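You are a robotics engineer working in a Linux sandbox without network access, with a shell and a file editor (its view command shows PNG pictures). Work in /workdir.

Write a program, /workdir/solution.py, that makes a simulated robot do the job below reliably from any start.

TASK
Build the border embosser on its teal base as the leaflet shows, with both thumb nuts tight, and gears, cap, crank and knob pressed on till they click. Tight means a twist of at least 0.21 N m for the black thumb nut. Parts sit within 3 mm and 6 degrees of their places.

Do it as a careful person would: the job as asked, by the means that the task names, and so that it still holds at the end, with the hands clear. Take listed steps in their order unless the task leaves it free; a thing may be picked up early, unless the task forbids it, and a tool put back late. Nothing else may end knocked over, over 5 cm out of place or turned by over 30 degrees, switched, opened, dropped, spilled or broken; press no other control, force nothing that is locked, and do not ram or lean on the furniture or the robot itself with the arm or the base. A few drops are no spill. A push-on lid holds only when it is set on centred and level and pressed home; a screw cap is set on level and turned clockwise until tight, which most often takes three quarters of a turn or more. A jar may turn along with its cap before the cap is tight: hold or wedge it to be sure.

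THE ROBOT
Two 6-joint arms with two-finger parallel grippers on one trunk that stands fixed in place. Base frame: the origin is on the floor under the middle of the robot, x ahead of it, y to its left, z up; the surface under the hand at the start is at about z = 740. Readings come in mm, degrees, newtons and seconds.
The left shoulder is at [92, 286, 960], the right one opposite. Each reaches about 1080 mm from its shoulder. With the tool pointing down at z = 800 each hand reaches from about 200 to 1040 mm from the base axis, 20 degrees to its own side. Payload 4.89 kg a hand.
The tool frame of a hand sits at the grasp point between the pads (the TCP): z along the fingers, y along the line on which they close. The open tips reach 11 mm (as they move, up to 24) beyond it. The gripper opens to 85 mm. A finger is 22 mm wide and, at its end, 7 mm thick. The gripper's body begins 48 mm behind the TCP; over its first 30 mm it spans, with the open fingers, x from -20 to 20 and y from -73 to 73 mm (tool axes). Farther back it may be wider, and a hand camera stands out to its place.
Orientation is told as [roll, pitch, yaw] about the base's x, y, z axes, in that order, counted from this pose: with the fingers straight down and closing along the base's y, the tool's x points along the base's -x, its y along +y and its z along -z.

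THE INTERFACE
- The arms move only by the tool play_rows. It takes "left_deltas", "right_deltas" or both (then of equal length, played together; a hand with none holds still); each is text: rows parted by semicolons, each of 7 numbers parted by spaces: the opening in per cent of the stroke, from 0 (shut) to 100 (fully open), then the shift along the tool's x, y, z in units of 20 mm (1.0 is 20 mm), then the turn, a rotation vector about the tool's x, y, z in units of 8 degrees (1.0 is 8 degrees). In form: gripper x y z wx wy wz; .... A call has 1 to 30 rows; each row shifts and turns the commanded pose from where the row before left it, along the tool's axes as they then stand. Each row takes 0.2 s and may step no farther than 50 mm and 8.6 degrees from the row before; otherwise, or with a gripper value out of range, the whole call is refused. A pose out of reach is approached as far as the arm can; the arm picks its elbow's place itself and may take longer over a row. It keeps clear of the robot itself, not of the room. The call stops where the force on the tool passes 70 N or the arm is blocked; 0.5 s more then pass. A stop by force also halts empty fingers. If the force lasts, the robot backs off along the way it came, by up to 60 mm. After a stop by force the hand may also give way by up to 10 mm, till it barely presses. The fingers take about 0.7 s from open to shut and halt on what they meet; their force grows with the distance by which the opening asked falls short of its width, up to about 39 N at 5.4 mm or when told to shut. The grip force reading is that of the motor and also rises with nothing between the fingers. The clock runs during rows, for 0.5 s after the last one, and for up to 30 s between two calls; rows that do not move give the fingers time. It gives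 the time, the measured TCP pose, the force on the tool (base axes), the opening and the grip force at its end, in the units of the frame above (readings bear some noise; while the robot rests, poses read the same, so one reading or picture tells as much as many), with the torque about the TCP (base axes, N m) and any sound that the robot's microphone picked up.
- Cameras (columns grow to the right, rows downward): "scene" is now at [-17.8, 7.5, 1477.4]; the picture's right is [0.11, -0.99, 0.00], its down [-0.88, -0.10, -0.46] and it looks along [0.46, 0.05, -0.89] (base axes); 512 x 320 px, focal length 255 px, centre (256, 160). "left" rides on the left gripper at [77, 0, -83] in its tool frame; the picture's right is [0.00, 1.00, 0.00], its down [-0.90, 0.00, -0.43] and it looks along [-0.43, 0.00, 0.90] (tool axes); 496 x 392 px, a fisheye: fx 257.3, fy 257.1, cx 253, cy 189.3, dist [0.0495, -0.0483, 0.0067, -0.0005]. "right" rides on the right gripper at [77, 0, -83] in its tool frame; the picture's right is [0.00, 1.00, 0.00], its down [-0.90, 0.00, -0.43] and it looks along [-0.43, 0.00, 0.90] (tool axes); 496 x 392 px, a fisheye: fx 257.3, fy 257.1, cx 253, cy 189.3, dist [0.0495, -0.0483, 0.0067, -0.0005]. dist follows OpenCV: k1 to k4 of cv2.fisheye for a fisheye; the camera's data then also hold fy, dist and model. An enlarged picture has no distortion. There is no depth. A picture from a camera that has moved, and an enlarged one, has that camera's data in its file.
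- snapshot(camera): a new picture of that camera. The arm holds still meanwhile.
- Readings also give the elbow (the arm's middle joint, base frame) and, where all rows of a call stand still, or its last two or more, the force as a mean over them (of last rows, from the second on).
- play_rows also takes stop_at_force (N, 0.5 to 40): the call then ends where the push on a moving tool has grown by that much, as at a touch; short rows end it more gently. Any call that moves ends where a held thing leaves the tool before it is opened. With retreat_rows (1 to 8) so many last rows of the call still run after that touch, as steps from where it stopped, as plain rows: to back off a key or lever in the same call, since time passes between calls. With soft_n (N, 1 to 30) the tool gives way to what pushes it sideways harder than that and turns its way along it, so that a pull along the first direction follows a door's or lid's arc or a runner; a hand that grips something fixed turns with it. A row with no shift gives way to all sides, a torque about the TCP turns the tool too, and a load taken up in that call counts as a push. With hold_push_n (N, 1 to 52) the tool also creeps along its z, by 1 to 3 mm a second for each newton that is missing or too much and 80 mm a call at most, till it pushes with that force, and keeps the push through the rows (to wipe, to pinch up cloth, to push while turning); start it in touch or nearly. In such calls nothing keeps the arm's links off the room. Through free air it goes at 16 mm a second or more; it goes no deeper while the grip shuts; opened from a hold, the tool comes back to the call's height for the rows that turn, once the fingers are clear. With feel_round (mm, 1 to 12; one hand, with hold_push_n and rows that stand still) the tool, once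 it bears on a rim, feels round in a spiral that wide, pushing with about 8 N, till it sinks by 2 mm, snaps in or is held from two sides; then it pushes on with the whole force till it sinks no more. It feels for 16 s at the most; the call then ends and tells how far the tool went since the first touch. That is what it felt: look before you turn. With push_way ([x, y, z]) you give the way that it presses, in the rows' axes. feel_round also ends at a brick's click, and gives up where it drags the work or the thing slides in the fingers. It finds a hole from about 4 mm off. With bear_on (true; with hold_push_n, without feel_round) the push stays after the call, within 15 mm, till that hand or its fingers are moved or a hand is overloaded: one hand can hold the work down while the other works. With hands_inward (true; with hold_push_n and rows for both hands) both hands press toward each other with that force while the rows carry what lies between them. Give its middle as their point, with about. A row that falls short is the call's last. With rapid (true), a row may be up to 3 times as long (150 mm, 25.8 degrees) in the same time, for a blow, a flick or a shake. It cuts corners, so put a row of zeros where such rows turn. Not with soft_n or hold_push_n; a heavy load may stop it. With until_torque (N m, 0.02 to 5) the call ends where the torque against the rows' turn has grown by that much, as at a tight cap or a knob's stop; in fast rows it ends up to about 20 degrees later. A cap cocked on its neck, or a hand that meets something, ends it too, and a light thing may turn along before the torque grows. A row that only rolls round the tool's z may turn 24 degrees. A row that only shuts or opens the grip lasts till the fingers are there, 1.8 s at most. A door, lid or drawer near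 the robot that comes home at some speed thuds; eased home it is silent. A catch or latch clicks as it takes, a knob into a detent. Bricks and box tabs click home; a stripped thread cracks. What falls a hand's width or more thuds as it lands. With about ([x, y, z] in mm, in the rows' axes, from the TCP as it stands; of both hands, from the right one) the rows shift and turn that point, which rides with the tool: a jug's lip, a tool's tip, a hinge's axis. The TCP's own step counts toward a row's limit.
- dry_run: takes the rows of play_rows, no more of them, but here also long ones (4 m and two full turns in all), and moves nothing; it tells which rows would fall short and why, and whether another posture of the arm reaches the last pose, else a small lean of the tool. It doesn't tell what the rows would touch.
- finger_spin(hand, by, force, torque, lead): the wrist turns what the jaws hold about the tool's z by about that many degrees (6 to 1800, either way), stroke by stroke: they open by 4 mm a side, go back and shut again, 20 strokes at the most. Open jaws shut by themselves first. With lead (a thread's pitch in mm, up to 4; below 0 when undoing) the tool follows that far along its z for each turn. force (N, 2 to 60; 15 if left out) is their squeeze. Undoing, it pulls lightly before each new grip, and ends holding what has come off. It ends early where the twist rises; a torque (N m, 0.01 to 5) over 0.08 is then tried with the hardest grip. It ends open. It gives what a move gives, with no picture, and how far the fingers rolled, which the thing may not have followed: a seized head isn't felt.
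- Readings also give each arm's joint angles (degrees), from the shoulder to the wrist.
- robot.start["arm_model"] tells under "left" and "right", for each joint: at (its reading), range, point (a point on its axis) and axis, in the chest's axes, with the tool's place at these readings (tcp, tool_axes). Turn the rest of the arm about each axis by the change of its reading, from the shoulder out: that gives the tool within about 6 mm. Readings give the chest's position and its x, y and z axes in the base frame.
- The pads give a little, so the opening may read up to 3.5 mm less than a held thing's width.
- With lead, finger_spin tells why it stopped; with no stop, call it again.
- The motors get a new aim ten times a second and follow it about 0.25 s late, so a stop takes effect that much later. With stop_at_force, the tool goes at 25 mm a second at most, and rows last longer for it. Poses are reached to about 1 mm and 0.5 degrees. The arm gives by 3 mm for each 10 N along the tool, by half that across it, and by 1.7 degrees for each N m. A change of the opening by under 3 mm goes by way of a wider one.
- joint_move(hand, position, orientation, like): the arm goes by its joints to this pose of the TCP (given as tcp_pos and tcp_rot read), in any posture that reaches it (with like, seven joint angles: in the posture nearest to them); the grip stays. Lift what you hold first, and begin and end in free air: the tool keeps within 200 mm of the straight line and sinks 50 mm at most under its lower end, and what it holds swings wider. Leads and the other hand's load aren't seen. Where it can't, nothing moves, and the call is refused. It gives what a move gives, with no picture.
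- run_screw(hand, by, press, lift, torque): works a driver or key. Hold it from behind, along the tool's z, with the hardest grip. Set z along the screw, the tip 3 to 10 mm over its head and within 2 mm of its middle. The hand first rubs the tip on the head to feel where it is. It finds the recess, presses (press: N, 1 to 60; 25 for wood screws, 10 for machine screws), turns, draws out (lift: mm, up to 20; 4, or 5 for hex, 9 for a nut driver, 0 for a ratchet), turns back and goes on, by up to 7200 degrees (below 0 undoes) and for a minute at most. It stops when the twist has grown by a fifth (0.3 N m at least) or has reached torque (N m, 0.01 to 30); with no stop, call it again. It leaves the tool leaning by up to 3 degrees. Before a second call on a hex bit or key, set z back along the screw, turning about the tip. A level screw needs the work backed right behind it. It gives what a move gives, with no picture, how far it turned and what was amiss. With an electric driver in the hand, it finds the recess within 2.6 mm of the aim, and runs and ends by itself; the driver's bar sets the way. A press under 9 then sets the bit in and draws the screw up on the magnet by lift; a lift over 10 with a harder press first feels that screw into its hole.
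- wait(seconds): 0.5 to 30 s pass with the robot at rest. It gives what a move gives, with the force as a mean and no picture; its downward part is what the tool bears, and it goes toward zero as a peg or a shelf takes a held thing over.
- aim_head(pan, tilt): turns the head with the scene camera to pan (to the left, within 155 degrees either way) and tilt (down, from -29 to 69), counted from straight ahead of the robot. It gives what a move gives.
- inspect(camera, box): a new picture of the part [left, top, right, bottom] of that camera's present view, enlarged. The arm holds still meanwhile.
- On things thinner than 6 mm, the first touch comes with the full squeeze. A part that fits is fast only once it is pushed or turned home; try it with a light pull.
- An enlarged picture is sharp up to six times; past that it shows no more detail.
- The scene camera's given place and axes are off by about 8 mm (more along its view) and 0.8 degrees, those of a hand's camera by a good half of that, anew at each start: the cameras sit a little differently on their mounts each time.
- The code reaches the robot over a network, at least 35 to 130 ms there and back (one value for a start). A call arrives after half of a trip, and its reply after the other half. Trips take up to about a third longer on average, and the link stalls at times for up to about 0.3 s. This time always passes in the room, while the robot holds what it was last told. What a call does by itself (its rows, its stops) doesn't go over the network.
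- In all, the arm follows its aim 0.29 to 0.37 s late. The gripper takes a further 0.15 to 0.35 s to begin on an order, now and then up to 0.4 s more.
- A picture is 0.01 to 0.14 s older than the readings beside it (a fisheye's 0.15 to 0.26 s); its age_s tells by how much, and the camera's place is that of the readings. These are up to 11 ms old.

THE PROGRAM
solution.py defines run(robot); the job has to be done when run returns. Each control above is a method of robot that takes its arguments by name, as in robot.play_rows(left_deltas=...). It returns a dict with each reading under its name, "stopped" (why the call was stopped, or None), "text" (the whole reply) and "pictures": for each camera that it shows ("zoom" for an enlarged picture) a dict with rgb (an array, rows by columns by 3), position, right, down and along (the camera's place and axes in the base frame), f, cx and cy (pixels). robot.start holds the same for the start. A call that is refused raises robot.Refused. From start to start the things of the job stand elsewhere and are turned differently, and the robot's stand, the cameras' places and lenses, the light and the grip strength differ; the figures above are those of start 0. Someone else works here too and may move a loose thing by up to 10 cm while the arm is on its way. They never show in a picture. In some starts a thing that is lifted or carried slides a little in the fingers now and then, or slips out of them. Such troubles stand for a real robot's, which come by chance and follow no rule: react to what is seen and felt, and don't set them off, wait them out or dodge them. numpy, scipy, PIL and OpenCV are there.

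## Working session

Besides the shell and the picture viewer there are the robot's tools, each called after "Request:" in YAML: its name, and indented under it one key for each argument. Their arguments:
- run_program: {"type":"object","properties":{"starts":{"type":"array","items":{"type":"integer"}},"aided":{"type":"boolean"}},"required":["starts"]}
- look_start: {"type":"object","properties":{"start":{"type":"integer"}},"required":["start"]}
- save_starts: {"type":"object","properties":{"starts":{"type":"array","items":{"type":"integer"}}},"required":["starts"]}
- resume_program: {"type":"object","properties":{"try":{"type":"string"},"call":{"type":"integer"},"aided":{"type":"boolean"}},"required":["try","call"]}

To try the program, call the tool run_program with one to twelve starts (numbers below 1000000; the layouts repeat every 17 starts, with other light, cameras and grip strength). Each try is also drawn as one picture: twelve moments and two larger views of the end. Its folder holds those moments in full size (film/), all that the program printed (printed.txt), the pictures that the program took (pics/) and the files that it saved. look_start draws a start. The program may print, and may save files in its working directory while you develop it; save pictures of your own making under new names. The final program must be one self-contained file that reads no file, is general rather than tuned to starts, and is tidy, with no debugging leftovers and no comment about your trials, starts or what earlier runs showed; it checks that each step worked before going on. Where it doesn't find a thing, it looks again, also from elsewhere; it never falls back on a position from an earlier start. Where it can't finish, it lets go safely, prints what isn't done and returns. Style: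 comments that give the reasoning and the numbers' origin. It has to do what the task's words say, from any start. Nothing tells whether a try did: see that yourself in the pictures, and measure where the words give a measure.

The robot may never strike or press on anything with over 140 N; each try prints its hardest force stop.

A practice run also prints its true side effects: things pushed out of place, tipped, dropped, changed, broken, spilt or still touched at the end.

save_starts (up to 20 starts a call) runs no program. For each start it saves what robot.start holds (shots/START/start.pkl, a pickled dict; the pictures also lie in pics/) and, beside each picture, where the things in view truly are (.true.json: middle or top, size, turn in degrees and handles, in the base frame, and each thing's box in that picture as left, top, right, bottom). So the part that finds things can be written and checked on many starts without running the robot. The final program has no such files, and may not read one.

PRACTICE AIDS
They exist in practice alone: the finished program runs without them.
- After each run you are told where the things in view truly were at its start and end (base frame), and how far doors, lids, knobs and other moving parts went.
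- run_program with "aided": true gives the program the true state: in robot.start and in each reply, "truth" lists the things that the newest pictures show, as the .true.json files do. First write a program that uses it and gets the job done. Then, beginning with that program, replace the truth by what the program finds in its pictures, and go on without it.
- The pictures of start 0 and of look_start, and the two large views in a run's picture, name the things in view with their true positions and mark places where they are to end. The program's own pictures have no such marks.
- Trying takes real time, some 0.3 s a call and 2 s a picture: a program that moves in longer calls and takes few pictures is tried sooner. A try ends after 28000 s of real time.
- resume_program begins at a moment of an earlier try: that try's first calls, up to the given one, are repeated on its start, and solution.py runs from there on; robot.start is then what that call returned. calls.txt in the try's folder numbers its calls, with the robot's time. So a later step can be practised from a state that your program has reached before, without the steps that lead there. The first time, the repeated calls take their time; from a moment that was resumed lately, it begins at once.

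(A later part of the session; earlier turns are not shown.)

View /workdir/runs/038_start180/film.png

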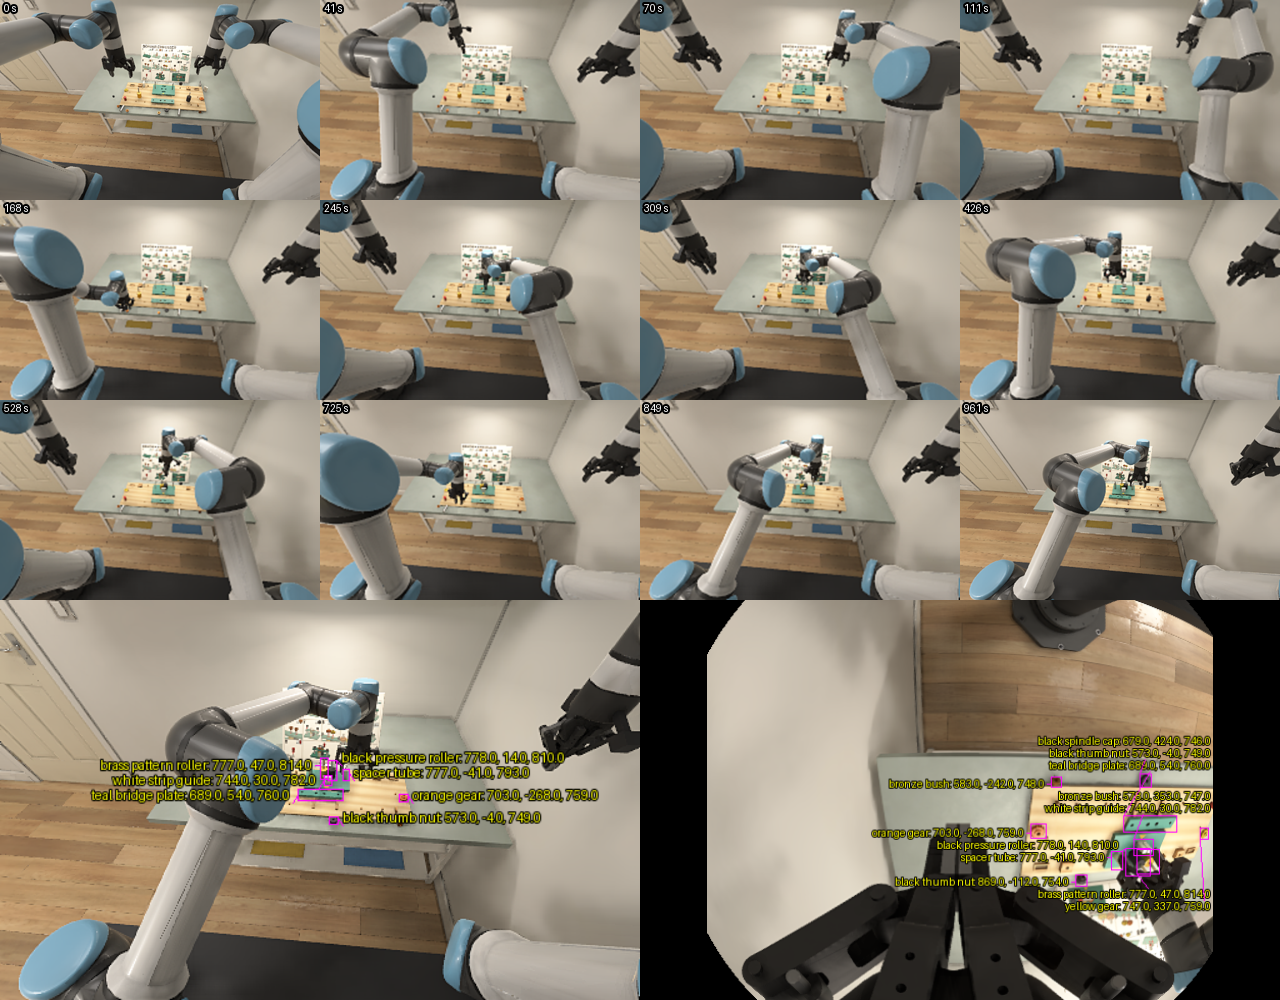

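```bash
cd /workdir && cat src/30_fit.py
```

```text
# ---------------------------------------------------------------------------------------------
# Finding parts: shapes are laid over the pictures, and moved till edges and colours agree
# ---------------------------------------------------------------------------------------------

class Part(Body):
    def __init__(self, kind, pose):
        super().__init__(kind.shape, pose)
        self.kind = kind
        self.score = self.edge_score = self.sharp = self.coloured = self.distinct = 0.0

    @property
    def lowest(self):
        return self.pose(self.shape.hull)[:, 2].min()

    def overlaps(self, other, depth=3):
        if np.linalg.norm(self.centre - other.centre) > self.shape.reach + other.shape.reach:
            return False
        return any(a.shape.distance(a.pose.local(b.pose(b.shape.core))).min() < 1 - depth / 2
                   for a, b in ((self, other), (other, self)))


class Silhouette(Body):
    """Hides all that falls on it in a picture, in front or behind, for that is explained."""

    def hides(self, eye, points, shrink=None):
        return super().hides(eye, 2 * points - eye, -0.8)


def in_the_way(view, body, others):
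    """Those of the others, and of the fingers, that could hide some of the body."""
    way = body.centre - view.eye
    near = []
    for other in others:
        share = np.clip((other.centre - view.eye) @ way / (way @ way), 0, 1.2)
        off = np.linalg.norm(view.eye + share * way - other.centre)
        if other is not body and off < other.shape.reach + body.shape.reach:
            near.append(other)
    return near + view.blockers


def unhidden(view, points, blockers, shrink=0.4):
    seen = view.inside(view.project(points))
    for blocker in blockers:
        seen &= ~blocker.hides(view.eye, points, shrink)
    return seen


def seen_edges(view, body, blockers=None):
    points, tangents = body.shape.edges(body.pose.local(view.eye))
    points, tangents = body.pose(points), tangents @ body.pose.R.T
    if blockers is None:
        return points, tangents
    seen = unhidden(view, points, blockers)
    return points[seen], tangents[seen]


def seen_faces(view, body, blockers=None):
    """Points spread evenly over the body's picture, their materials, and the area of each."""
    cell = body.shape.cell
    corners = view.project(body.pose(body.shape.hull))
    step = cell / view.pixel_size(body.centre)
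    lo, hi = np.maximum(corners.min(0), -view.size), np.minimum(corners.max(0), 2 * view.size)
    pixels = np.stack(np.meshgrid(*map(np.arange, lo + step / 2, hi, (step, step))), -1)
    rays = view.rays(pixels.reshape(-1, 2))
    depths = body.shape.hits(body.pose.local(view.eye), body.pose.local(view.eye + rays), 0.6)
    hit = np.isfinite(depths.min(1))
    points = view.eye + rays[hit] * depths[hit].min(1, keepdims=True)
    colours = np.array(body.shape.colours)[depths[hit].argmin(1)]
    own = body.kind.colour
    # Close to the camera, the hand keeps the light off.
    if f"lit {own}" in COLOURS and np.linalg.norm(body.centre - view.eye) > 175:
        up = body.shape.distance(body.pose.local(points + 2 * Z)) > 1
        colours = np.where(up & (colours == own), f"lit {own}", colours)
    if blockers is not None:
        seen = unhidden(view, points, blockers)
        points, colours = points[seen], colours[seen]
    return points, colours, cell ** 2


# A millimetre of edge that is found counts as much as this many square millimetres of colour.
AREA_PER_EDGE = 6.0
# An edge of the shape that is not in the picture counts against it by this share.
MISSING_EDGE = 0.35


def edge_lengths(view, body, points, tangents):
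    return body.shape.step * np.linalg.norm(np.cross(tangents, unit(points - view.eye)), axis=1)


def looked_up(image, pixels, shifts, layers=0):
    """The image's values at the pixels, for each shift."""
    height, width = image.shape[-2:]
    at, by = (np.rint(p).astype(np.intp) @ (1, width) for p in (pixels, shifts))
    return image.take(at + layers * height * width + by[:, None], mode="clip")


def edge_support(view, points, tangents, shifts, tolerance):
    """For each shift and point, from 0 to 1: is there an edge that runs the same way?"""
    normals = view.normals(points, tangents)
    layers = np.rint(np.degrees(np.arctan2(normals[:, 1], normals[:, 0])) / 22.5).astype(int) % 8
    far = looked_up(view.edge_distance, view.project(points), shifts, layers)
    return cv2.LUT(far, np.exp(-0.5 * (np.arange(256, dtype=np.float32) / (4 * tolerance)) ** 2))


def agreement(view, body, shifts, tolerance, blockers=None):
    """How well the body agrees with the picture when moved across it by each shift (px)."""
    points, tangents = seen_edges(view, body, blockers)
    total = np.zeros(len(shifts))
    if len(points):
        support = edge_support(view, points, tangents, shifts,
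                               float(max(tolerance / view.pixel_size(body.centre), 1.5)))
        lengths = edge_lengths(view, body, points, tangents).astype(np.float32)
        total += (support - MISSING_EDGE) @ lengths
    points, colours, area = seen_faces(view, body, blockers)
    for colour in set(colours):
        pixels = view.project(points[colours == colour])
        evidence = looked_up(view.speaks_for(colour), pixels / 2, shifts / 2)
        total += evidence.sum(1) * area / AREA_PER_EDGE
    return total


def square_of_shifts(reach, step):
    steps = np.arange(-(reach // step), reach // step + 1) * step
    return np.stack(np.meshgrid(steps, steps), -1).reshape(-1, 2)


def judge(part, views, others):
    """Sets the part's score, the share of its edges that are found (sharp), and the shares of
    its faces that have its colour (coloured) and differ from what is behind (distinct)."""
    scores, found, length, faces = [], 0, 1e-6, []
    for view in views:
        blockers = in_the_way(view, part, others)
        points, tangents = seen_edges(view, part, blockers)
        if len(points) < 8:
            continue
        size = view.pixel_size(part.centre)
        edges, normals, contrast = view.find_edges(points, tangents, max(1.5, 0.8 / size))
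        miss = ((edges - view.project(points)) * normals).sum(1) / max(1.0, 0.45 / size)
        support = np.exp(-0.5 * miss ** 2) * np.clip((contrast - 1.5) / 5, 0, 1)
        lengths = edge_lengths(view, part, points, tangents)
        x, y = np.rint(view.project(points)).astype(int).T
        lengths[view.board_rim[y, x] & (abs(tangents[:, :2]).max(1) > 0.96)] *= 0.15
        score = (support - MISSING_EDGE) @ lengths
        found, length = found + support @ lengths, length + lengths.sum()
        points, colours, area = seen_faces(view, part, blockers)
        for colour in set(colours):
            x, y = (view.project(points[colours == colour]) / 2).astype(int).T
            evidence = view.speaks_for(colour)[y, x].astype(float)
            score += evidence.sum() * area / AREA_PER_EDGE
            faces.append(evidence)
        scores.append(score)
    part.score = sum(scores) / max(len(scores), 1)
    part.edge_score = (found - MISSING_EDGE * length) / max(len(scores), 1)
    faces = np.concatenate(faces + [[-1]])
    part.sharp = found / length
    part.coloured, part.distinct = (faces > -0.5).mean(), (faces > 0.4).mean()
    return part


def pose_step(sightings, about, stiffness, pull=np.zeros(6)):
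    """The small motion that brings model edges onto the edges found; the stiffness holds each
    of its shifts and turns near pull."""
    rows, misses, scales = [], [], []
    for view, reach, points, found, normals, contrast in sightings:
        use = contrast > 3
        points, found, normals = points[use], found[use], normals[use]
        q = view.pose.local(points)
        slope = np.column_stack([normals, -(normals * q[:, :2]).sum(1) / q[:, 2]])
        slope = (slope * view.f / q[:, 2:]) @ view.pose.R.T
        rows.append(np.hstack([slope, np.radians(np.cross(points - about, slope))]))
        misses.append(((found - view.project(points)) * normals).sum(1))
        scales.append(max(0.5, reach / 3) * np.sqrt(1 + 8 / contrast[use]))
    rows, misses, scales = map(np.concatenate, (rows, misses, scales))
    step = np.zeros(6)
    for leniency in (4, 2, 2, 2):
        # Neighbouring points err alike, hence the small weight; far-off ones count less still.
        far_off = (misses - rows @ step) / (leniency * scales)
        weights = 0.25 / scales ** 2 / (1 + far_off ** 2) ** 2
        step = np.linalg.solve(rows.T * weights @ rows + stiffness,
                               rows.T @ (weights * misses) + stiffness @ pull)
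    return Pose().turned(step[3:], about).shifted(step[:3])


def springs(shifts, turns, R=np.eye(3)):
    """The stiffness that goes with these spreads along and about the axes R."""
    frame = np.kron(np.eye(2), R)
    return frame @ np.diag(1 / np.r_[shifts, turns] ** 2.0) @ frame.T


RESTING = springs((5, 5, 0.1), (0.3, 0.3, 15))
FREE = springs((5, 5, 4), (12, 12, 15))


def fit(part, views, others, stiffness, reaches=(2.5, 1.8, 1.2, 0.8, 0.6), prior=None, pivot=None):
    """The part moved till its edges lie on those of the pictures. The stiffness holds it near
    the prior pose; it acts on the pivot, a point of the part."""
    part, prior = Part(part.kind, part.pose), prior or part.pose
    pivot = part.shape.centre if pivot is None else pivot
    blockers = [in_the_way(view, part, others) for view in views]
    for reach in reaches:
        sightings = []
        for view, near in zip(views, blockers):
            points, tangents = seen_edges(view, part, near)
            pixels = max(1.5, reach / view.pixel_size(part.centre))
            if len(points) >= 8:
                sightings.append((view, pixels, points, *view.find_edges(points, tangents, pixels)))
        if sightings:
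            about = part.pose(pivot)
            pull = np.r_[prior(pivot) - about, turn_vector(prior.R @ part.pose.R.T)]
            part.pose = pose_step(sightings, about, stiffness, pull) @ part.pose
    return judge(part, views, others)


def best_of(parts):
    return max(parts, key=lambda part: part.score)


def share_in_sight(view, part, others):
    points, _ = seen_edges(view, part)
    return unhidden(view, points, in_the_way(view, part, others)).mean()


def resting(kind, R, place, level):
    """The part turned by R, with its middle over place and its lowest point on the level."""
    t = place - R @ kind.shape.centre
    return Part(kind, Pose(R, (t[0], t[1], level - (kind.shape.hull @ R[2]).min())))


def levels_near(part):
    """The heights of what may bear the part: the table, the board or the base."""
    return sorted(set(ground(part.centre + 1.3 * (part.pose(part.shape.hull) - part.centre))))


def on_sight_line(view, pixel, kind, R, level):
    height = resting(kind, R, np.zeros(3), level).centre[2]
    return resting(kind, R, view.on_level(pixel, height), level)


def misfit(part, others):
    """By how much the part would float or sink into what is round it."""
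    gap = clearance(part.pose(part.shape.skin)[None], 0, others)[0]
    return max(abs(gap) - 1, 0)


def fit_loose(part, views, others):
    """Fits a part that lies about. The pictures tell a small part's tilt only to a few degrees,
    so a plain rest on the level is preferred wherever it fits nearly as well."""
    part = fit(part, views, others[1:], FREE)
    options = [part]
    for rest in part.kind.rests:
        R = part.pose.R
        if part.kind.period:
            down = min((rest[2], rest[2] * (-1, -1, 1))[:360 // part.kind.period],
                       key=lambda way: -way @ R[2])
        else:
            down = np.r_[unit(R[2, :2] + 1e-6) * np.hypot(*rest[2, :2]), rest[2, 2]]
        off = angle_between(down, R[2])
        if off < 14:
            R = turn(off * unit(np.cross(R @ down, Z))) @ R
            level = min(levels_near(part), key=lambda z: abs(z - part.lowest))
            options.append(fit(resting(part.kind, R, part.centre, level), views, others[1:],
                               RESTING, (1.2, 0.8, 0.6)))
            options[-1].score += 0.07 * abs(options[-1].score)
    for option in options:
        option.score -= 6 * misfit(option, others)
    return best_of(options)


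def shortlist(guesses):
    """The three best guesses, and the best at each tilt, as the first match tells tilts badly."""
    guesses, tilts = sorted(guesses, key=lambda guess: -guess.score), set()
    for k, guess in enumerate(guesses):
        tilt = tuple(guess.pose.R[2, 1:].round(2))
        if (k < 3 or tilt not in tilts) and guess.score > max(8, 0.6 * guesses[0].score):
            yield guess
        tilts.add(tilt)


def search(kind, view, pixels, views, others):
    """The best ways in which a part of this kind can lie with its middle on one of the pixels."""
    middle, guesses = pixels.mean(0), []
    level = ground(view.on_level(middle, BOARD_TOP))
    for R in kind.orientations:
        totals = agreement(view, on_sight_line(view, middle, kind, R, level), pixels - middle, 1.3)
        guesses.append(on_sight_line(view, pixels[totals.argmax()], kind, R, level))
        guesses[-1].score = totals.max()
    return [fit_loose(on_sight_line(view, view.project(guess.centre), kind, guess.pose.R, level),
                      views, others)
            for guess in shortlist(guesses) for level in levels_near(guess)]


def search_bridge(view, views, others):
    """The bridge is too long for the plain search, but it is the only teal thing off the base.
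    One of its ends may be out of the picture, so it is laid against each end of the patch."""
    teal = ndimage.binary_opening(view.speaks_for("teal") > 0.5, iterations=2)
    labels, count = ndimage.label(teal)
    found = []
    for patch, level in itertools.product(range(1, count + 1), (0, BOARD_TOP, BRIDGE_START.t[2])):
        spots = view.on_level(view.grid(2)[labels == patch], level + BRIDGE.shape.height)
        (x, y), sides, angle = cv2.minAreaRect(spots[:, :2].astype(np.float32))
        if min(sides) < 25 or max(sides) < 90:
            continue
        # Its two ends look alike; it is taken to have turned the shorter way.
        R = turn(wrap(angle + 90 * (sides[0] > sides[1]), 180) * Z)
        for side in (1, -1):
            place = (x, y, 0) + side * (BRIDGE.shape.half[0, 1] - max(sides) / 2) * R[:, 1]
            part = fit(resting(BRIDGE, R, place, level), views, others[1:], FREE, (9, 6, 4, 4))
            found.append(fit_loose(part, views, others))
    return found


def search_aloft(kind, views, others):
    """Looks for a part that has fallen on what is built, and so may lie at any height and tilt:
    round the free spots that show the most of its colour in all views."""
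    shape, found = kind.shape, []
    spots = np.array(list(itertools.product(*map(spread, (*BASE[::2], BASE_TOP), (*BASE[1::2], 150),
                                                 (3, 3, 3)))))
    gaps = clearance(spots[:, None], 0, others)
    spots = spots[(gaps > 3) & (gaps < min(shape.reach, 29))]
    worth = np.ones(len(spots))
    for view in views:
        blur = 0.25 * shape.reach / view.pixel_size(spots.mean(0))
        evidence = cv2.GaussianBlur(view.speaks_for(kind.colour), (0, 0), min(blur, 12))
        pixels = view.project(spots)
        seen = view.inside(pixels)
        x, y = (pixels[seen] / 2).astype(int).T
        worth[~seen], worth[seen] = -1, np.minimum(worth[seen], evidence[y, x])
    for _ in range(6):
        spot = spots[worth.argmax()]
        worth[np.linalg.norm(spots - spot, axis=1) < 0.7 * shape.reach] = -1
        guesses = [Part(kind, Pose(R, spot - R @ shape.centre)) for R in kind.orientations]
        moves = 1.5 * np.array(list(itertools.product(range(-4, 5), repeat=3)))
        for guess in guesses:
            totals = sum(agreement(v, guess, v.project(spot + moves) - v.project(spot), 1.3)
                         for v in views)
            guess.pose, guess.score = guess.pose.shifted(moves[totals.argmax()]), totals.max()
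        found += [fit(guess, views, others[1:], FREE) for guess in shortlist(guesses)]
    parts = [body for body in others if body not in FIXTURES]
    return [part for part in found if not any(part.overlaps(p) for p in parts)]


def blobs(view, known):
    """The patches of the picture that neither the bare table nor the known bodies explain."""
    pixels = view.grid(2)
    far = (view.eye + 2000 * view.rays(pixels)).reshape(-1, 3)
    edges = cv2.dilate(view.creases[0].astype(np.uint8), np.ones((2, 2)))[::2, ::2]
    rim, (lines, covered) = view.board_rim[::2, ::2], np.zeros((2, *edges.shape), np.uint8)
    for body in FIXTURES[2:-1] + known:
        corners = view.project(body.pose(body.shape.hull)) / 2
        outline = cv2.convexHull(corners.clip(-999, 999).astype(np.int32))
        cv2.polylines(lines, [outline], True, 1, 5)
        if body not in LEVELS:
            cv2.fillConvexPoly(lines, outline, 1)
            if isinstance(body, Part):
                cv2.fillConvexPoly(covered, outline, 1)
                cv2.polylines(covered, [outline], True, 1, 3)
    coloured = np.maximum.reduce([view.speaks_for(colour)
                                  for colour in ("bronze", "yellow", "red", "black", "white")])
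    coloured = cv2.morphologyEx((coloured > 0.5).astype(np.uint8), cv2.MORPH_OPEN, np.ones((4, 4)))
    mask = (edges & ~lines & ~rim | coloured & ~covered) & view.over_table
    mask[view.blockers[0].hides(view.eye, far, -2).reshape(mask.shape)] = 0
    size = 2 * view.pixel_size(view.on_level(view.centre, 0))
    disc = cv2.getStructuringElement(cv2.MORPH_ELLIPSE, (int(8 / size) | 1,) * 2)
    # The board's rim may be what closes a part's outline.
    closed = cv2.morphologyEx(mask, cv2.MORPH_CLOSE, disc) > 0
    solid = ndimage.binary_fill_holes(closed | rim) & (closed | ~rim)
    solid = cv2.morphologyEx(solid.astype(np.uint8), cv2.MORPH_OPEN, disc)
    labels, count = ndimage.label(cv2.dilate(solid, disc))
    # The smallest part, the cap, covers 190 square mm.
    return [labels == k for k in range(1, count + 1) if solid[labels == k].sum() * size ** 2 > 70]


def candidates(kinds, view, views, known):
    """All that the view's unexplained patches could be."""
    found = search_bridge(view, views, FIXTURES + known) if BRIDGE in kinds else []
    for patch in blobs(view, known):
        spot = view.on_level(view.grid(2)[patch].mean(0), BOARD_TOP)
        seeing = [v for v in views if v.inside(v.project(spot), -20)]
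        size = 2 * view.pixel_size(spot)
        # The middle of a part that leans on the leaflet may show against the print.
        beyond = (ndimage.distance_transform_edt(~patch) * size < 20) & ~view.over_table
        pixels = view.grid(2)[patch | beyond]
        if size < 1.2:
            pixels = pixels[(pixels // 2 % round(1.6 / size + 0.01) == 0).all(1)]
        for kind in kinds:
            colour = f"lit {kind.colour}" if kind.colour in ("bronze", "brass") else kind.colour
            plain = kind.colour in ("steel", "white", "bronze", "brass")
            fitting = (view.speaks_for(colour)[patch] > (-0.3 if plain else 0.3)).sum() * size ** 2
            # A part shows at least about a third of its area in its own colour.
            enough = max(250 if colour == "steel" else 60, 0.25 * kind.shape.reach ** 2)
            if fitting > enough and kind is not BRIDGE:
                found += search(kind, view, pixels, seeing, FIXTURES + known)
    return found


def convincing(part, sharp=0.45):
    """Shadows have edges too, and steel's colour: with few edges, a part has to stand out."""
    return (part.sharp > sharp and part.sharp + part.distinct > 0.76 and part.score > 25
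            and part.coloured > (0.3 if part.sharp > 0.8 else 0.6))


def find_parts(kinds, leading, views, known, guesses=()):
    """Looks for these kinds in the leading views, and checks them against all views. The best
    candidates that leave each other room win. Steel and white are much like the table, so they
    are looked for where nothing else was; a second round finds what stood next to something."""
    chosen, found = [], list(guesses)
    for pale in (False, True) * 2:
        sort = [kind for kind in kinds if (kind.colour in ("steel", "white")) == pale]
        found += [p for view in leading for p in candidates(sort, view, views, known + chosen)]
        for part in sorted((p for p in found if p.kind in sort), key=lambda p: -p.score * p.sharp):
            if convincing(part) and not any(part.overlaps(p) for p in known + chosen):
                others = FIXTURES[1:] + [Silhouette(p.shape, p.pose) for p in known + chosen]
                enough = 0.4 if part.kind is BRIDGE else 0.6
                if (max(share_in_sight(v, part, others) for v in views) > enough
                        and convincing(judge(part, views, others))):
                    chosen.append(part)
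    return chosen


def find_in_hand(view, tool, tip, load, others, pushed):
    """The part in the hand. The pads hold it across, so it can only slide down between them and
    swivel about the line on which they close. The camera lies in that same plane and tells
    depth badly, so the plainest account is preferred. Only a part that was pushed can rise."""
    def guess(slide, swivel):
        pose = (tool @ load.pose).shifted(-slide * Z)
        top = np.clip(tool.local(pose(load.shape.hull))[:, 2].min(), tip - 37, tip)
        pads = tool((top + tip) / 2 * Z)
        part = Part(load.kind, pose.turned(swivel * tool.R[:, 1], pads))
        part.pivot = part.pose.local(pads)
        score = agreement(view, part, np.zeros((1, 2)), 1.0, view.blockers)[0]
        part.score = score if top < tip - 1 else 0.0
        return part

    options = []
    slides, swivels = np.arange(-14 if pushed else 2, 36, 2), np.r_[-75:-30:7, -30:31:3, 37:76:7]
    for ways, across, down, swivel, worth in (
            ([(0, 0)], 0.3, 0.3, 0.4, 1),
            (itertools.product(slides, [0]), 0.2, 2, 0.4, 0.94),
            (itertools.product([0], swivels), 0.2, 0.2, 4, 0.92),
            (itertools.product(slides, swivels), 0.3, 3, 5, 0.84)):
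        stiffness = springs((across, 0.8, down), (1, swivel, 1), tool.R)
        for part in sorted(itertools.starmap(guess, ways), key=lambda part: -part.score)[:4]:
            part = fit(part, [view], others, stiffness, (1.8, 1.2, 0.8, 0.6), pivot=part.pivot)
            # Metal mirrors the fingers and the base here, so edges count more than colour.
            part.score = worth * (0.75 * part.edge_score + 0.25 * part.score)
            options.append(part)
    return best_of(options)
```

```bash
cd /workdir && cat src/80_job.py; cat final.sh build.sh; ls dev
```

```text
# ---------------------------------------------------------------------------------------------
# Putting the parts in their places
# ---------------------------------------------------------------------------------------------

THREAD_PITCH = 1.25  # M8
THREAD_START = 7.0  # a nut slips over its post's tip till it is this far above the bridge
# Tight is 0.21 N m. The wrist's reading is good to about 0.04, so the nuts get a good deal more.
NUT_TWIST = 0.3


class Job(Bench):
    def built_of(self, kind):
        return next(part for part in self.built.values() if part.kind is kind)

    def sight(self, arm, seat, hover):
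        """How far off its place each rod stands. A roller leans in its bush till the second bush
        holds it, and the crank turns with its roller."""
        kinds = [kind for _, kind in seat.gates if kind]
        offsets = {None: np.zeros(3)}
        if not kinds:
            return offsets
        # From here the camera looks past the load, nearly straight down on the rods.
        asides = [hover.shifted(hover.R @ (-50, side * 45, 0) + 10 * Z) for side in (1, -1)]
        for goal in sorted(asides, key=lambda pose: np.linalg.norm(pose.t - arm.pose.t)):
            if has_way(arm, goal, self.bodies()):
                travel(arm, goal, self.bodies())
                break
        for kind in kinds:
            rod = self.built_of(kind)
            tip = np.array([PIN_X if kind is CRANK else 0, 0, rod.shape.height])
            true = next(s.pose for s in SEATS if s.kind is kind)
            view = arm.look(true(tip) - 15 * Z, 100)
            others = self.bodies(rod)[1:] + [Part(arm.load.kind, arm.pose @ arm.load.pose)]
            if kind is CRANK:
                turns = [a * Z for a in range(-24, 25, 3)]
                stiffness = springs((0.5, 0.5, 0.5), (0.4, 0.4, 10))
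            else:
                turns = [(a, b, 0) for a in (-1.5, 0, 1.5) for b in (-1.5, 0, 1.5)]
                stiffness = springs((0.3, 0.3, 0.3), (2, 2, 1))
            seen = best_of([fit(Part(kind, true.turned(by, true(8 * Z))), [view], others, stiffness,
                                (1.8, 1.2, 0.8, 0.6), true, 8 * Z) for by in turns])
            offsets[kind] = (seen.pose(tip) - true(tip)) * (1, 1, 0) * (seen.sharp > 0.4)
            note("  sighted", kind.name, offsets[kind], seen.sharp)
            keep("sight", [view], seen, self)
        return offsets

    def choose_end(self, arm, seat):
        """The part's pose in the seat that suits the hand best, as the part now sits in it."""
        grasp, face = held(arm), face_of(arm.grasp.grip)
        hold, meant = (extent(g.contact(face)) for g in (grasp, arm.grasp))
        if hold >= min(0.4 * meant, 9) and grasp.slant <= seat.slant + 8:
            # The hand may have gripped deeper than planned, by its own error of about 1 mm.
            for drop in (1.5, 3):
                end, cost = best_end(arm, grasp, seat.ends(drop), self.bodies(), seat.entry + 6)
                if np.isfinite(cost):
                    return end.shifted(-drop * Z)
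        raise Trouble(f"the {seat.kind.name} has slid too far in the fingers")

    def hover(self, arm, seat):
        """Holds the part above its seat. Gives the tool's pose in the seat, and the offsets."""
        def above(end):
            return (end @ held(arm).tool).shifted((seat.entry + 22) * Z)

        end = self.choose_end(arm, seat)
        offsets = self.sight(arm, seat, above(end))
        for _ in range(3):
            travel(arm, above(end).shifted(offsets[seat.gates[0][1]]), self.bodies())
            if not self.check_load(arm):
                break
            end = self.choose_end(arm, seat)
        return end @ held(arm).tool, offsets

    def wiggle(self, arm):
        """Turns the gear by 8 degrees at a time while pushing, till its teeth find their gaps."""
        top = arm.pose.t[2]
        for way in (1, 1, -1, -1, -1, 1):
            axis = (arm.pose @ arm.load.pose).t
            arm.push(4, [arm.pose.turned(way * angle * Z, axis) for angle in (2, 4, 6, 8)])
            note("  wiggled", arm.pose.t[2] - top)
            if arm.pose.t[2] < top - 2:
                return

    def lower(self, arm, seat, tool, offsets, attempt):
        """Lowers the part through its gates till it bears, or till it sticks at one of them."""
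        def height():
            return arm.pose.t[2] - tool.t[2]

        def down_to(z, step, force):
            # Straight down from where the hand is aimed, giving way to what pushes it sideways.
            at = arm.aimed_at + 0.1 * arm.force * (1, 1, 0)
            goal = Pose(tool.R, (at[0], at[1], tool.t[2] + z))
            return arm.line(goal, step=step, stop_at_force=force)

        for gate, rod in seat.gates:
            goal = tool.shifted(offsets[rod] + min(gate + 3, height()) * Z)
            if arm.line(goal, step=3, stop_at_force=7) and height() > gate + 3.5:
                return
            arm.settle(goal, 0.6, (1, 1, 0))
            note("  gate", gate, arm.pose.t - goal.t, arm.force)
            if down_to(gate - 4, 1, 5) and height() > gate - 2.5:
                # A loose rod only leans along with the feeling, so it is first sighted again.
                if rod and rod is not CRANK and attempt < 2:
                    return
                arm.push(8, feel_round=3)
                note("  felt", arm.pose.t - tool.t)
                if height() > gate - 2.5:
                    return
        bottom = THREAD_START if seat.kind is NUT else 0
        for _ in range(3):
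            if height() < bottom + 12 or not down_to(bottom + 9, 4, 8):
                down_to(bottom - 2.5, 1.2, 6)
            if height() < bottom + 2.5 or arm.clicked:
                break
            if seat.kind is YELLOW_GEAR:
                self.wiggle(arm)
                tool = Pose(arm.pose.R, tool.t)

    def seated(self, arm, seat):
        """Whether the part in the hand is seen to be down in its seat."""
        self.check_load(arm, pushed=True)
        pose = arm.pose @ arm.load.pose
        off = pose.t - seat.pose.t - (THREAD_START if seat.kind is NUT else 0) * Z
        note("  seated?", off, pose.tilt)
        return (np.linalg.norm(off[:2]) < (12 if seat.kind is KNOB else 3.5) and abs(off[2]) < 3.5
                and min(pose.tilt, 180 - pose.tilt) < 8)

    def insert(self, arm, seat):
        for attempt in range(4):
            tool, offsets = self.hover(arm, seat)
            arm.clicked = False
            self.lower(arm, seat, tool, offsets, attempt)
            if arm.clicked and seat.top or self.seated(arm, seat):
                return
            self.lift_out(arm, seat)
        raise Trouble(f"the {seat.name} does not go in")

    def lift_out(self, arm, seat):
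        rise = seat.pose.t[2] + seat.entry + 22 - (arm.pose @ arm.load.pose).t[2]
        start = arm.pose
        # A harder pull would lift the base along with the part.
        if arm.line(start.shifted(max(rise, 10) * Z), step=5, stop_at_force=10):
            if width_fits(arm, arm.grasp):
                arm.line(start, step=3, stop_at_force=15)
            self.let_go(arm)
            self.withdraw(arm)
            raise Trouble(f"the {seat.name} does not come out")
        arm.play([], rest=3)

    def press(self, arm, seat):
        """Presses harder and harder, and gives whether the part has clicked. The pads hold about
        20 N by friction; if that is too little, the fingertips press on the part's top."""
        place = (arm.pose @ arm.load.pose).t
        for force in (9, 13, 17):
            if not arm.clicked:
                arm.push(force)
                note("  pressed", force, arm.clicked)
        if arm.clicked:
            return True
        width, height = seat.top
        self.let_go(arm)
        tool = Pose(tool_axes(tool_yaw(arm.pose)), place + (height - 0.5 + tip_depth(width)) * Z)
        arm.line(tool.shifted(7 * Z), step=6)
        arm.set_fingers(width)
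        arm.line(tool.shifted(-5 * Z), step=1, stop_at_force=5)
        for force in (15, 25, 35):
            if not arm.clicked:
                arm.push(force)
                note("  pressed on top", force, arm.clicked)
        return arm.clicked

    def spin(self, arm, by, torque):
        lead = np.sign(by) * THREAD_PITCH
        reply = arm.call("finger_spin", hand=arm.side, by=by, lead=lead, torque=torque)
        arm.opening = arm.width
        note("  spun", arm.pose.t, extra(reply))
        return reply

    def tighten(self, arm, seat):
        """Runs the nut down. Gives how far it went till it was tight, or None if it never was."""
        arm.push(4)
        arm.load, width, run_down = None, arm.grasp.width, 0
        for _ in range(5):
            reply = self.spin(arm, 1800, NUT_TWIST)
            run_down += THREAD_PITCH * reply["fingers rolled"] / 360
            if "rose to the torque" in reply["text"]:
                return run_down
            # The hand may lag behind the nut, so its tips are set anew to the rim's lower edge.
            if arm.width < width + 4:
                arm.set_fingers(width + 8)
            height = max(THREAD_START - run_down, 0) + 6 + tip_depth(width)
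            tool = Pose(tool_axes(tool_yaw(arm.pose)), seat.pose.t + height * Z)
            arm.line(tool, step=2, stop_at_force=4)
        return None

    def straighten_crank(self, arm, seat):
        """With the knob in the hand, turns the crank back to where the leaflet shows it."""
        off = (arm.pose @ arm.load.pose).t - seat.pose.t
        note("  crank off", off)
        if abs(off[0]) > 1:
            arm.line(arm.pose.shifted(-off * (1, 1, 0)), step=1, rest=1, stop_at_force=8)

    def fit_over_seat(self, seat, views, up_to):
        """The part as it best fits the pictures anywhere up to this far above its seat."""
        others, stiffness = self.bodies(*self.loose)[1:], springs((0.5, 0.5, 3), (1.5, 1.5, 5))
        return best_of([fit(Part(seat.kind, seat.pose.shifted(z * Z)), views, others, stiffness)
                        for z in spread(0, up_to, 3)])

    def see_in_seat(self, arm, seat):
        """Whether the part is seen in its seat; if not at once, then from two more sides."""
        part = Part(seat.kind, seat.pose)
        size = 2 * part.shape.reach + 40
        views = [arm.look(part.centre, size)]
        if seat.holds(self.fit_over_seat(seat, views, 9)):
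            return True
        views += view_pair(arm, part.centre, size, 240, tool_yaw(arm.pose), self.bodies() + [part])
        return seat.holds(self.fit_over_seat(seat, views, 9))

    def find_fallen(self, seat):
        """A part that was dropped may have fallen into its seat, onto its rod or on top of what
        is built, where loose parts are not looked for. Gives it, if so."""
        kind, top = seat.kind, Part(seat.kind, seat.pose.shifted(seat.entry * Z))
        size = 2 * kind.shape.reach + seat.entry + 30
        views = self.views_of(top.centre - 8 * Z, size, 260, self.bodies() + [top])
        found = [self.fit_over_seat(seat, views, seat.entry)]
        # Nothing can sink below its seat.
        found = [p for p in found if p.pose.t[2] > seat.pose.t[2] - 2.2 and convincing(p, 0.55)]
        missing = sum(p.kind is kind for p in self.loose) < self.needed[kind]
        if missing and kind is not BRIDGE and not any(p.sharp > 0.8 for p in found):
            middle = (seat.pose.t[2] + 10) * Z
            wide = self.views_of(middle, 220, 330, self.bodies() + [UNKNOWN_PARTS])
            for group in filter(None, (views, wide)):
                found += search_aloft(kind, group, self.bodies())
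            keep("aloft", views + wide, found and best_of(found) or None, self)
            found = [p for p in found if convincing(judge(p, views + wide, self.bodies()[1:]))]
        note("fallen", [(p.centre, round(p.pose.tilt), round(p.sharp, 2), round(p.score)) for p in sorted(found, key=lambda p: -p.score * p.sharp)[:2]])
        if not found:
            return None
        part = max(found, key=lambda p: p.score * p.sharp)
        self.loose = [p for p in self.loose if not p.overlaps(part)]
        return part

    def retrieve(self, seat, part):
        """Lifts a fallen part off what is built. Gives the arm, if it holds it fit for the seat."""
        self.loose.append(part)
        plan = self.plan_for(seat, [part])
        note("retrieve", plan and (plan.direct, plan.cost))
        if not plan:
            return self.nudge(part)
        self.grip(plan)
        self.take_out(plan.arm, seat)
        if plan.direct:
            return plan.arm
        self.put_aside(plan.arm)
        return None

    def grip_again(self, arm, seat, tool, load):
        """Grips a part where it was let go."""
        travel(arm, backed(tool, HOVER), self.bodies() + [Part(seat.kind, tool @ load.pose)],
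               opening=arm.grasp.width + 2 * RELEASE_PLAY)
        arm.line(tool, step=3, stop_at_force=4)
        arm.set_fingers(0)
        arm.load = load

    def take_out(self, arm, seat):
        off = (arm.pose @ arm.load.pose).t - seat.pose.t
        threaded = seat.kind is NUT and np.linalg.norm(off[:2]) < 4 and off[2] < THREAD_START + 2
        for _ in range(5 if threaded else 0):
            if self.spin(arm, -1800, 2 * NUT_TWIST)["stopped"]:
                break
        arm.set_fingers(0)
        self.lift_out(arm, seat)
        self.check_load(arm, pushed=True)

    def is_fast(self, arm):
        """Whether the part stands a light pull. A roller has about 1 mm of end play."""
        tool = arm.pose
        fast = arm.line(tool.shifted(5 * Z), step=0.5, stop_at_force=3) and arm.force[2] < -1.5
        note("  pulled", arm.pose.t - tool.t, arm.force, fast)
        if fast:
            arm.line(tool, rest=1)
        return fast

    def build(self, seat, again):
        fallen = again and self.find_fallen(seat)
        if fallen and seat.holds(fallen) and not seat.top and seat.kind is not NUT:
            return
        arm = fallen and self.retrieve(seat, fallen) or self.fetch(seat)
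        for _ in range(3):
            self.insert(arm, seat)
            tool, load = arm.pose, arm.load
            run_down = self.tighten(arm, seat) if seat.kind is NUT else None
            if seat.top and self.press(arm, seat) and seat.kind is KNOB and arm.load:
                self.straighten_crank(arm, seat)
            if arm.load:
                self.let_go(arm)
            self.withdraw(arm)
            # A click proves more than a picture, and so does a nut that got tight just after its
            # full way down; a cocked one jams at once.
            if seat.top and arm.clicked or run_down and abs(run_down - THREAD_START) < 1.5:
                return
            seen = (run_down or seat.kind is not NUT) and self.see_in_seat(arm, seat)
            if seen and not seat.top:
                return
            if seat.kind is NUT:
                raise Trouble(f"the {seat.name} is not tight on the bridge")
            self.grip_again(arm, seat, tool, load)
            # The click may have gone unheard.
            if seen and self.is_fast(arm):
                self.let_go(arm)
                self.withdraw(arm)
                return
            self.take_out(arm, seat)
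        raise Trouble(f"the {seat.name} does not stay in")

    def free_hands(self):
        """Lays down what a hand still holds. Gives the places where the hands were at work."""
        spots = []
        for arm in self.arms:
            if np.linalg.norm(arm.pose.t - arm.home.t) < 20:
                continue
            spots.append(arm.pose.t)
            if arm.load and width_fits(arm, arm.grasp):
                try:
                    self.put_aside(arm)
                except Trouble as trouble:
                    print(f"It is set down where it is: {trouble}")
                    part = Part(arm.load.kind, arm.pose @ arm.load.pose)
                    drop = part.lowest - ground(part.centre) - 2
                    self.set_down(arm, arm.pose.shifted(-drop * Z))
            else:
                arm.load = None
                if gaps_along(arm, [arm.pose], STROKE, self.bodies())[0] < 25:
                    arm.set_fingers(min(arm.width + 2 * RELEASE_PLAY, STROKE))
                    self.withdraw(arm)
        return spots

    def see_through(self, seat):
        """Tries a step till it works. A part that two full searches have not found is gone."""
        searches = 0
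        for attempt in range(7):
            try:
                for spot in self.free_hands() if attempt else []:
                    self.look_round(spot)
                if attempt:
                    self.check_base()
                return self.build(seat, attempt > 0)
            except Trouble as trouble:
                print(f"{seat.name}: {trouble}")
                searches += isinstance(trouble, NotFound)
                if searches == 2:
                    break
        raise Trouble(f"the {seat.name} could not be put in")

    def work(self):
        self.get_bearings()
        for seat in SEATS:
            save_state(self, SEATS.index(seat))
            for arm in self.arms:
                arm.misses.clear()
            self.see_through(seat)
            self.built[seat] = Part(seat.kind, seat.pose)
        save_state(self, 18)

    def leave(self):
        self.free_hands()
        for arm in self.arms:
            park(arm, self.bodies())


def run(robot):
    job = Job(robot)
    # Whatever ends the work, the hands are still emptied and drawn back.
    for step in (job.work, job.leave):
        try:
            step()
        except Exception as trouble:
            print(f"Stopped: {trouble}.")
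            note(__import__("traceback").format_exc())
    missing = [seat.name for seat in SEATS if seat not in job.built]
    print(f"Not done: {', '.join(missing)}." if missing else "The embosser is built.")

#!/bin/bash
# final.sh [out]: the sources without the development lines
cd /workdir; cat src/*.py | grep -v '^ *\(note\|keep\|save_state\)(' | python -c "
import sys; sys.stdout.write(sys.stdin.read().rstrip() + '\n')" > ${1:-solution.py}
#!/bin/bash
# build.sh [extra dev file...]: concatenates the sources
cd /workdir; cat src/*.py dev/hook.py > dev/lib.py; cat dev/lib.py "$@" > solution.py
base0.py
cal006.npy
cal007.npy
collect.py
e1.py
e50.py
e51.py
e52.py
e53.py
e54.py
e55.py
e56.py
e57.py
ed.py
ends.py
geo.py
hook.py
k.py
lib.py
lint.py
r1.py
r2.py
r3.py
r4.py
r5.py
recal.py
show.sh
sim.py
sum.sh
t1.py
t10.py
t11.py
t12.py
t13.py
t14.py
t15.py
t16.py
t17.py
t18.py
t19.py
t2.py
t20.py
t21.py
t22.py
t23.py
t24.py
t25.py
t26.py
t27.py
t28.py
t29.py
t3.py
t30.py
t31.py
t32.py
t4.py
t40.py
t41.py
t42.py
t43.py
t44.py
t45.py
t5.py
t50.py
t51.py
t52.py
t53.py
t54.py
t55.py
t56.py
t57.py
t58.py
t59.py
t6.py
t60.py
t61.py
t62.py
t63.py
t64.py
t7.py
t70.py
t71.py
t72.py
t73.py
t74.py
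t75.py
t76.py
t77.py
t8.py
t9.py
vis0.py
x1.py
x2.py
```

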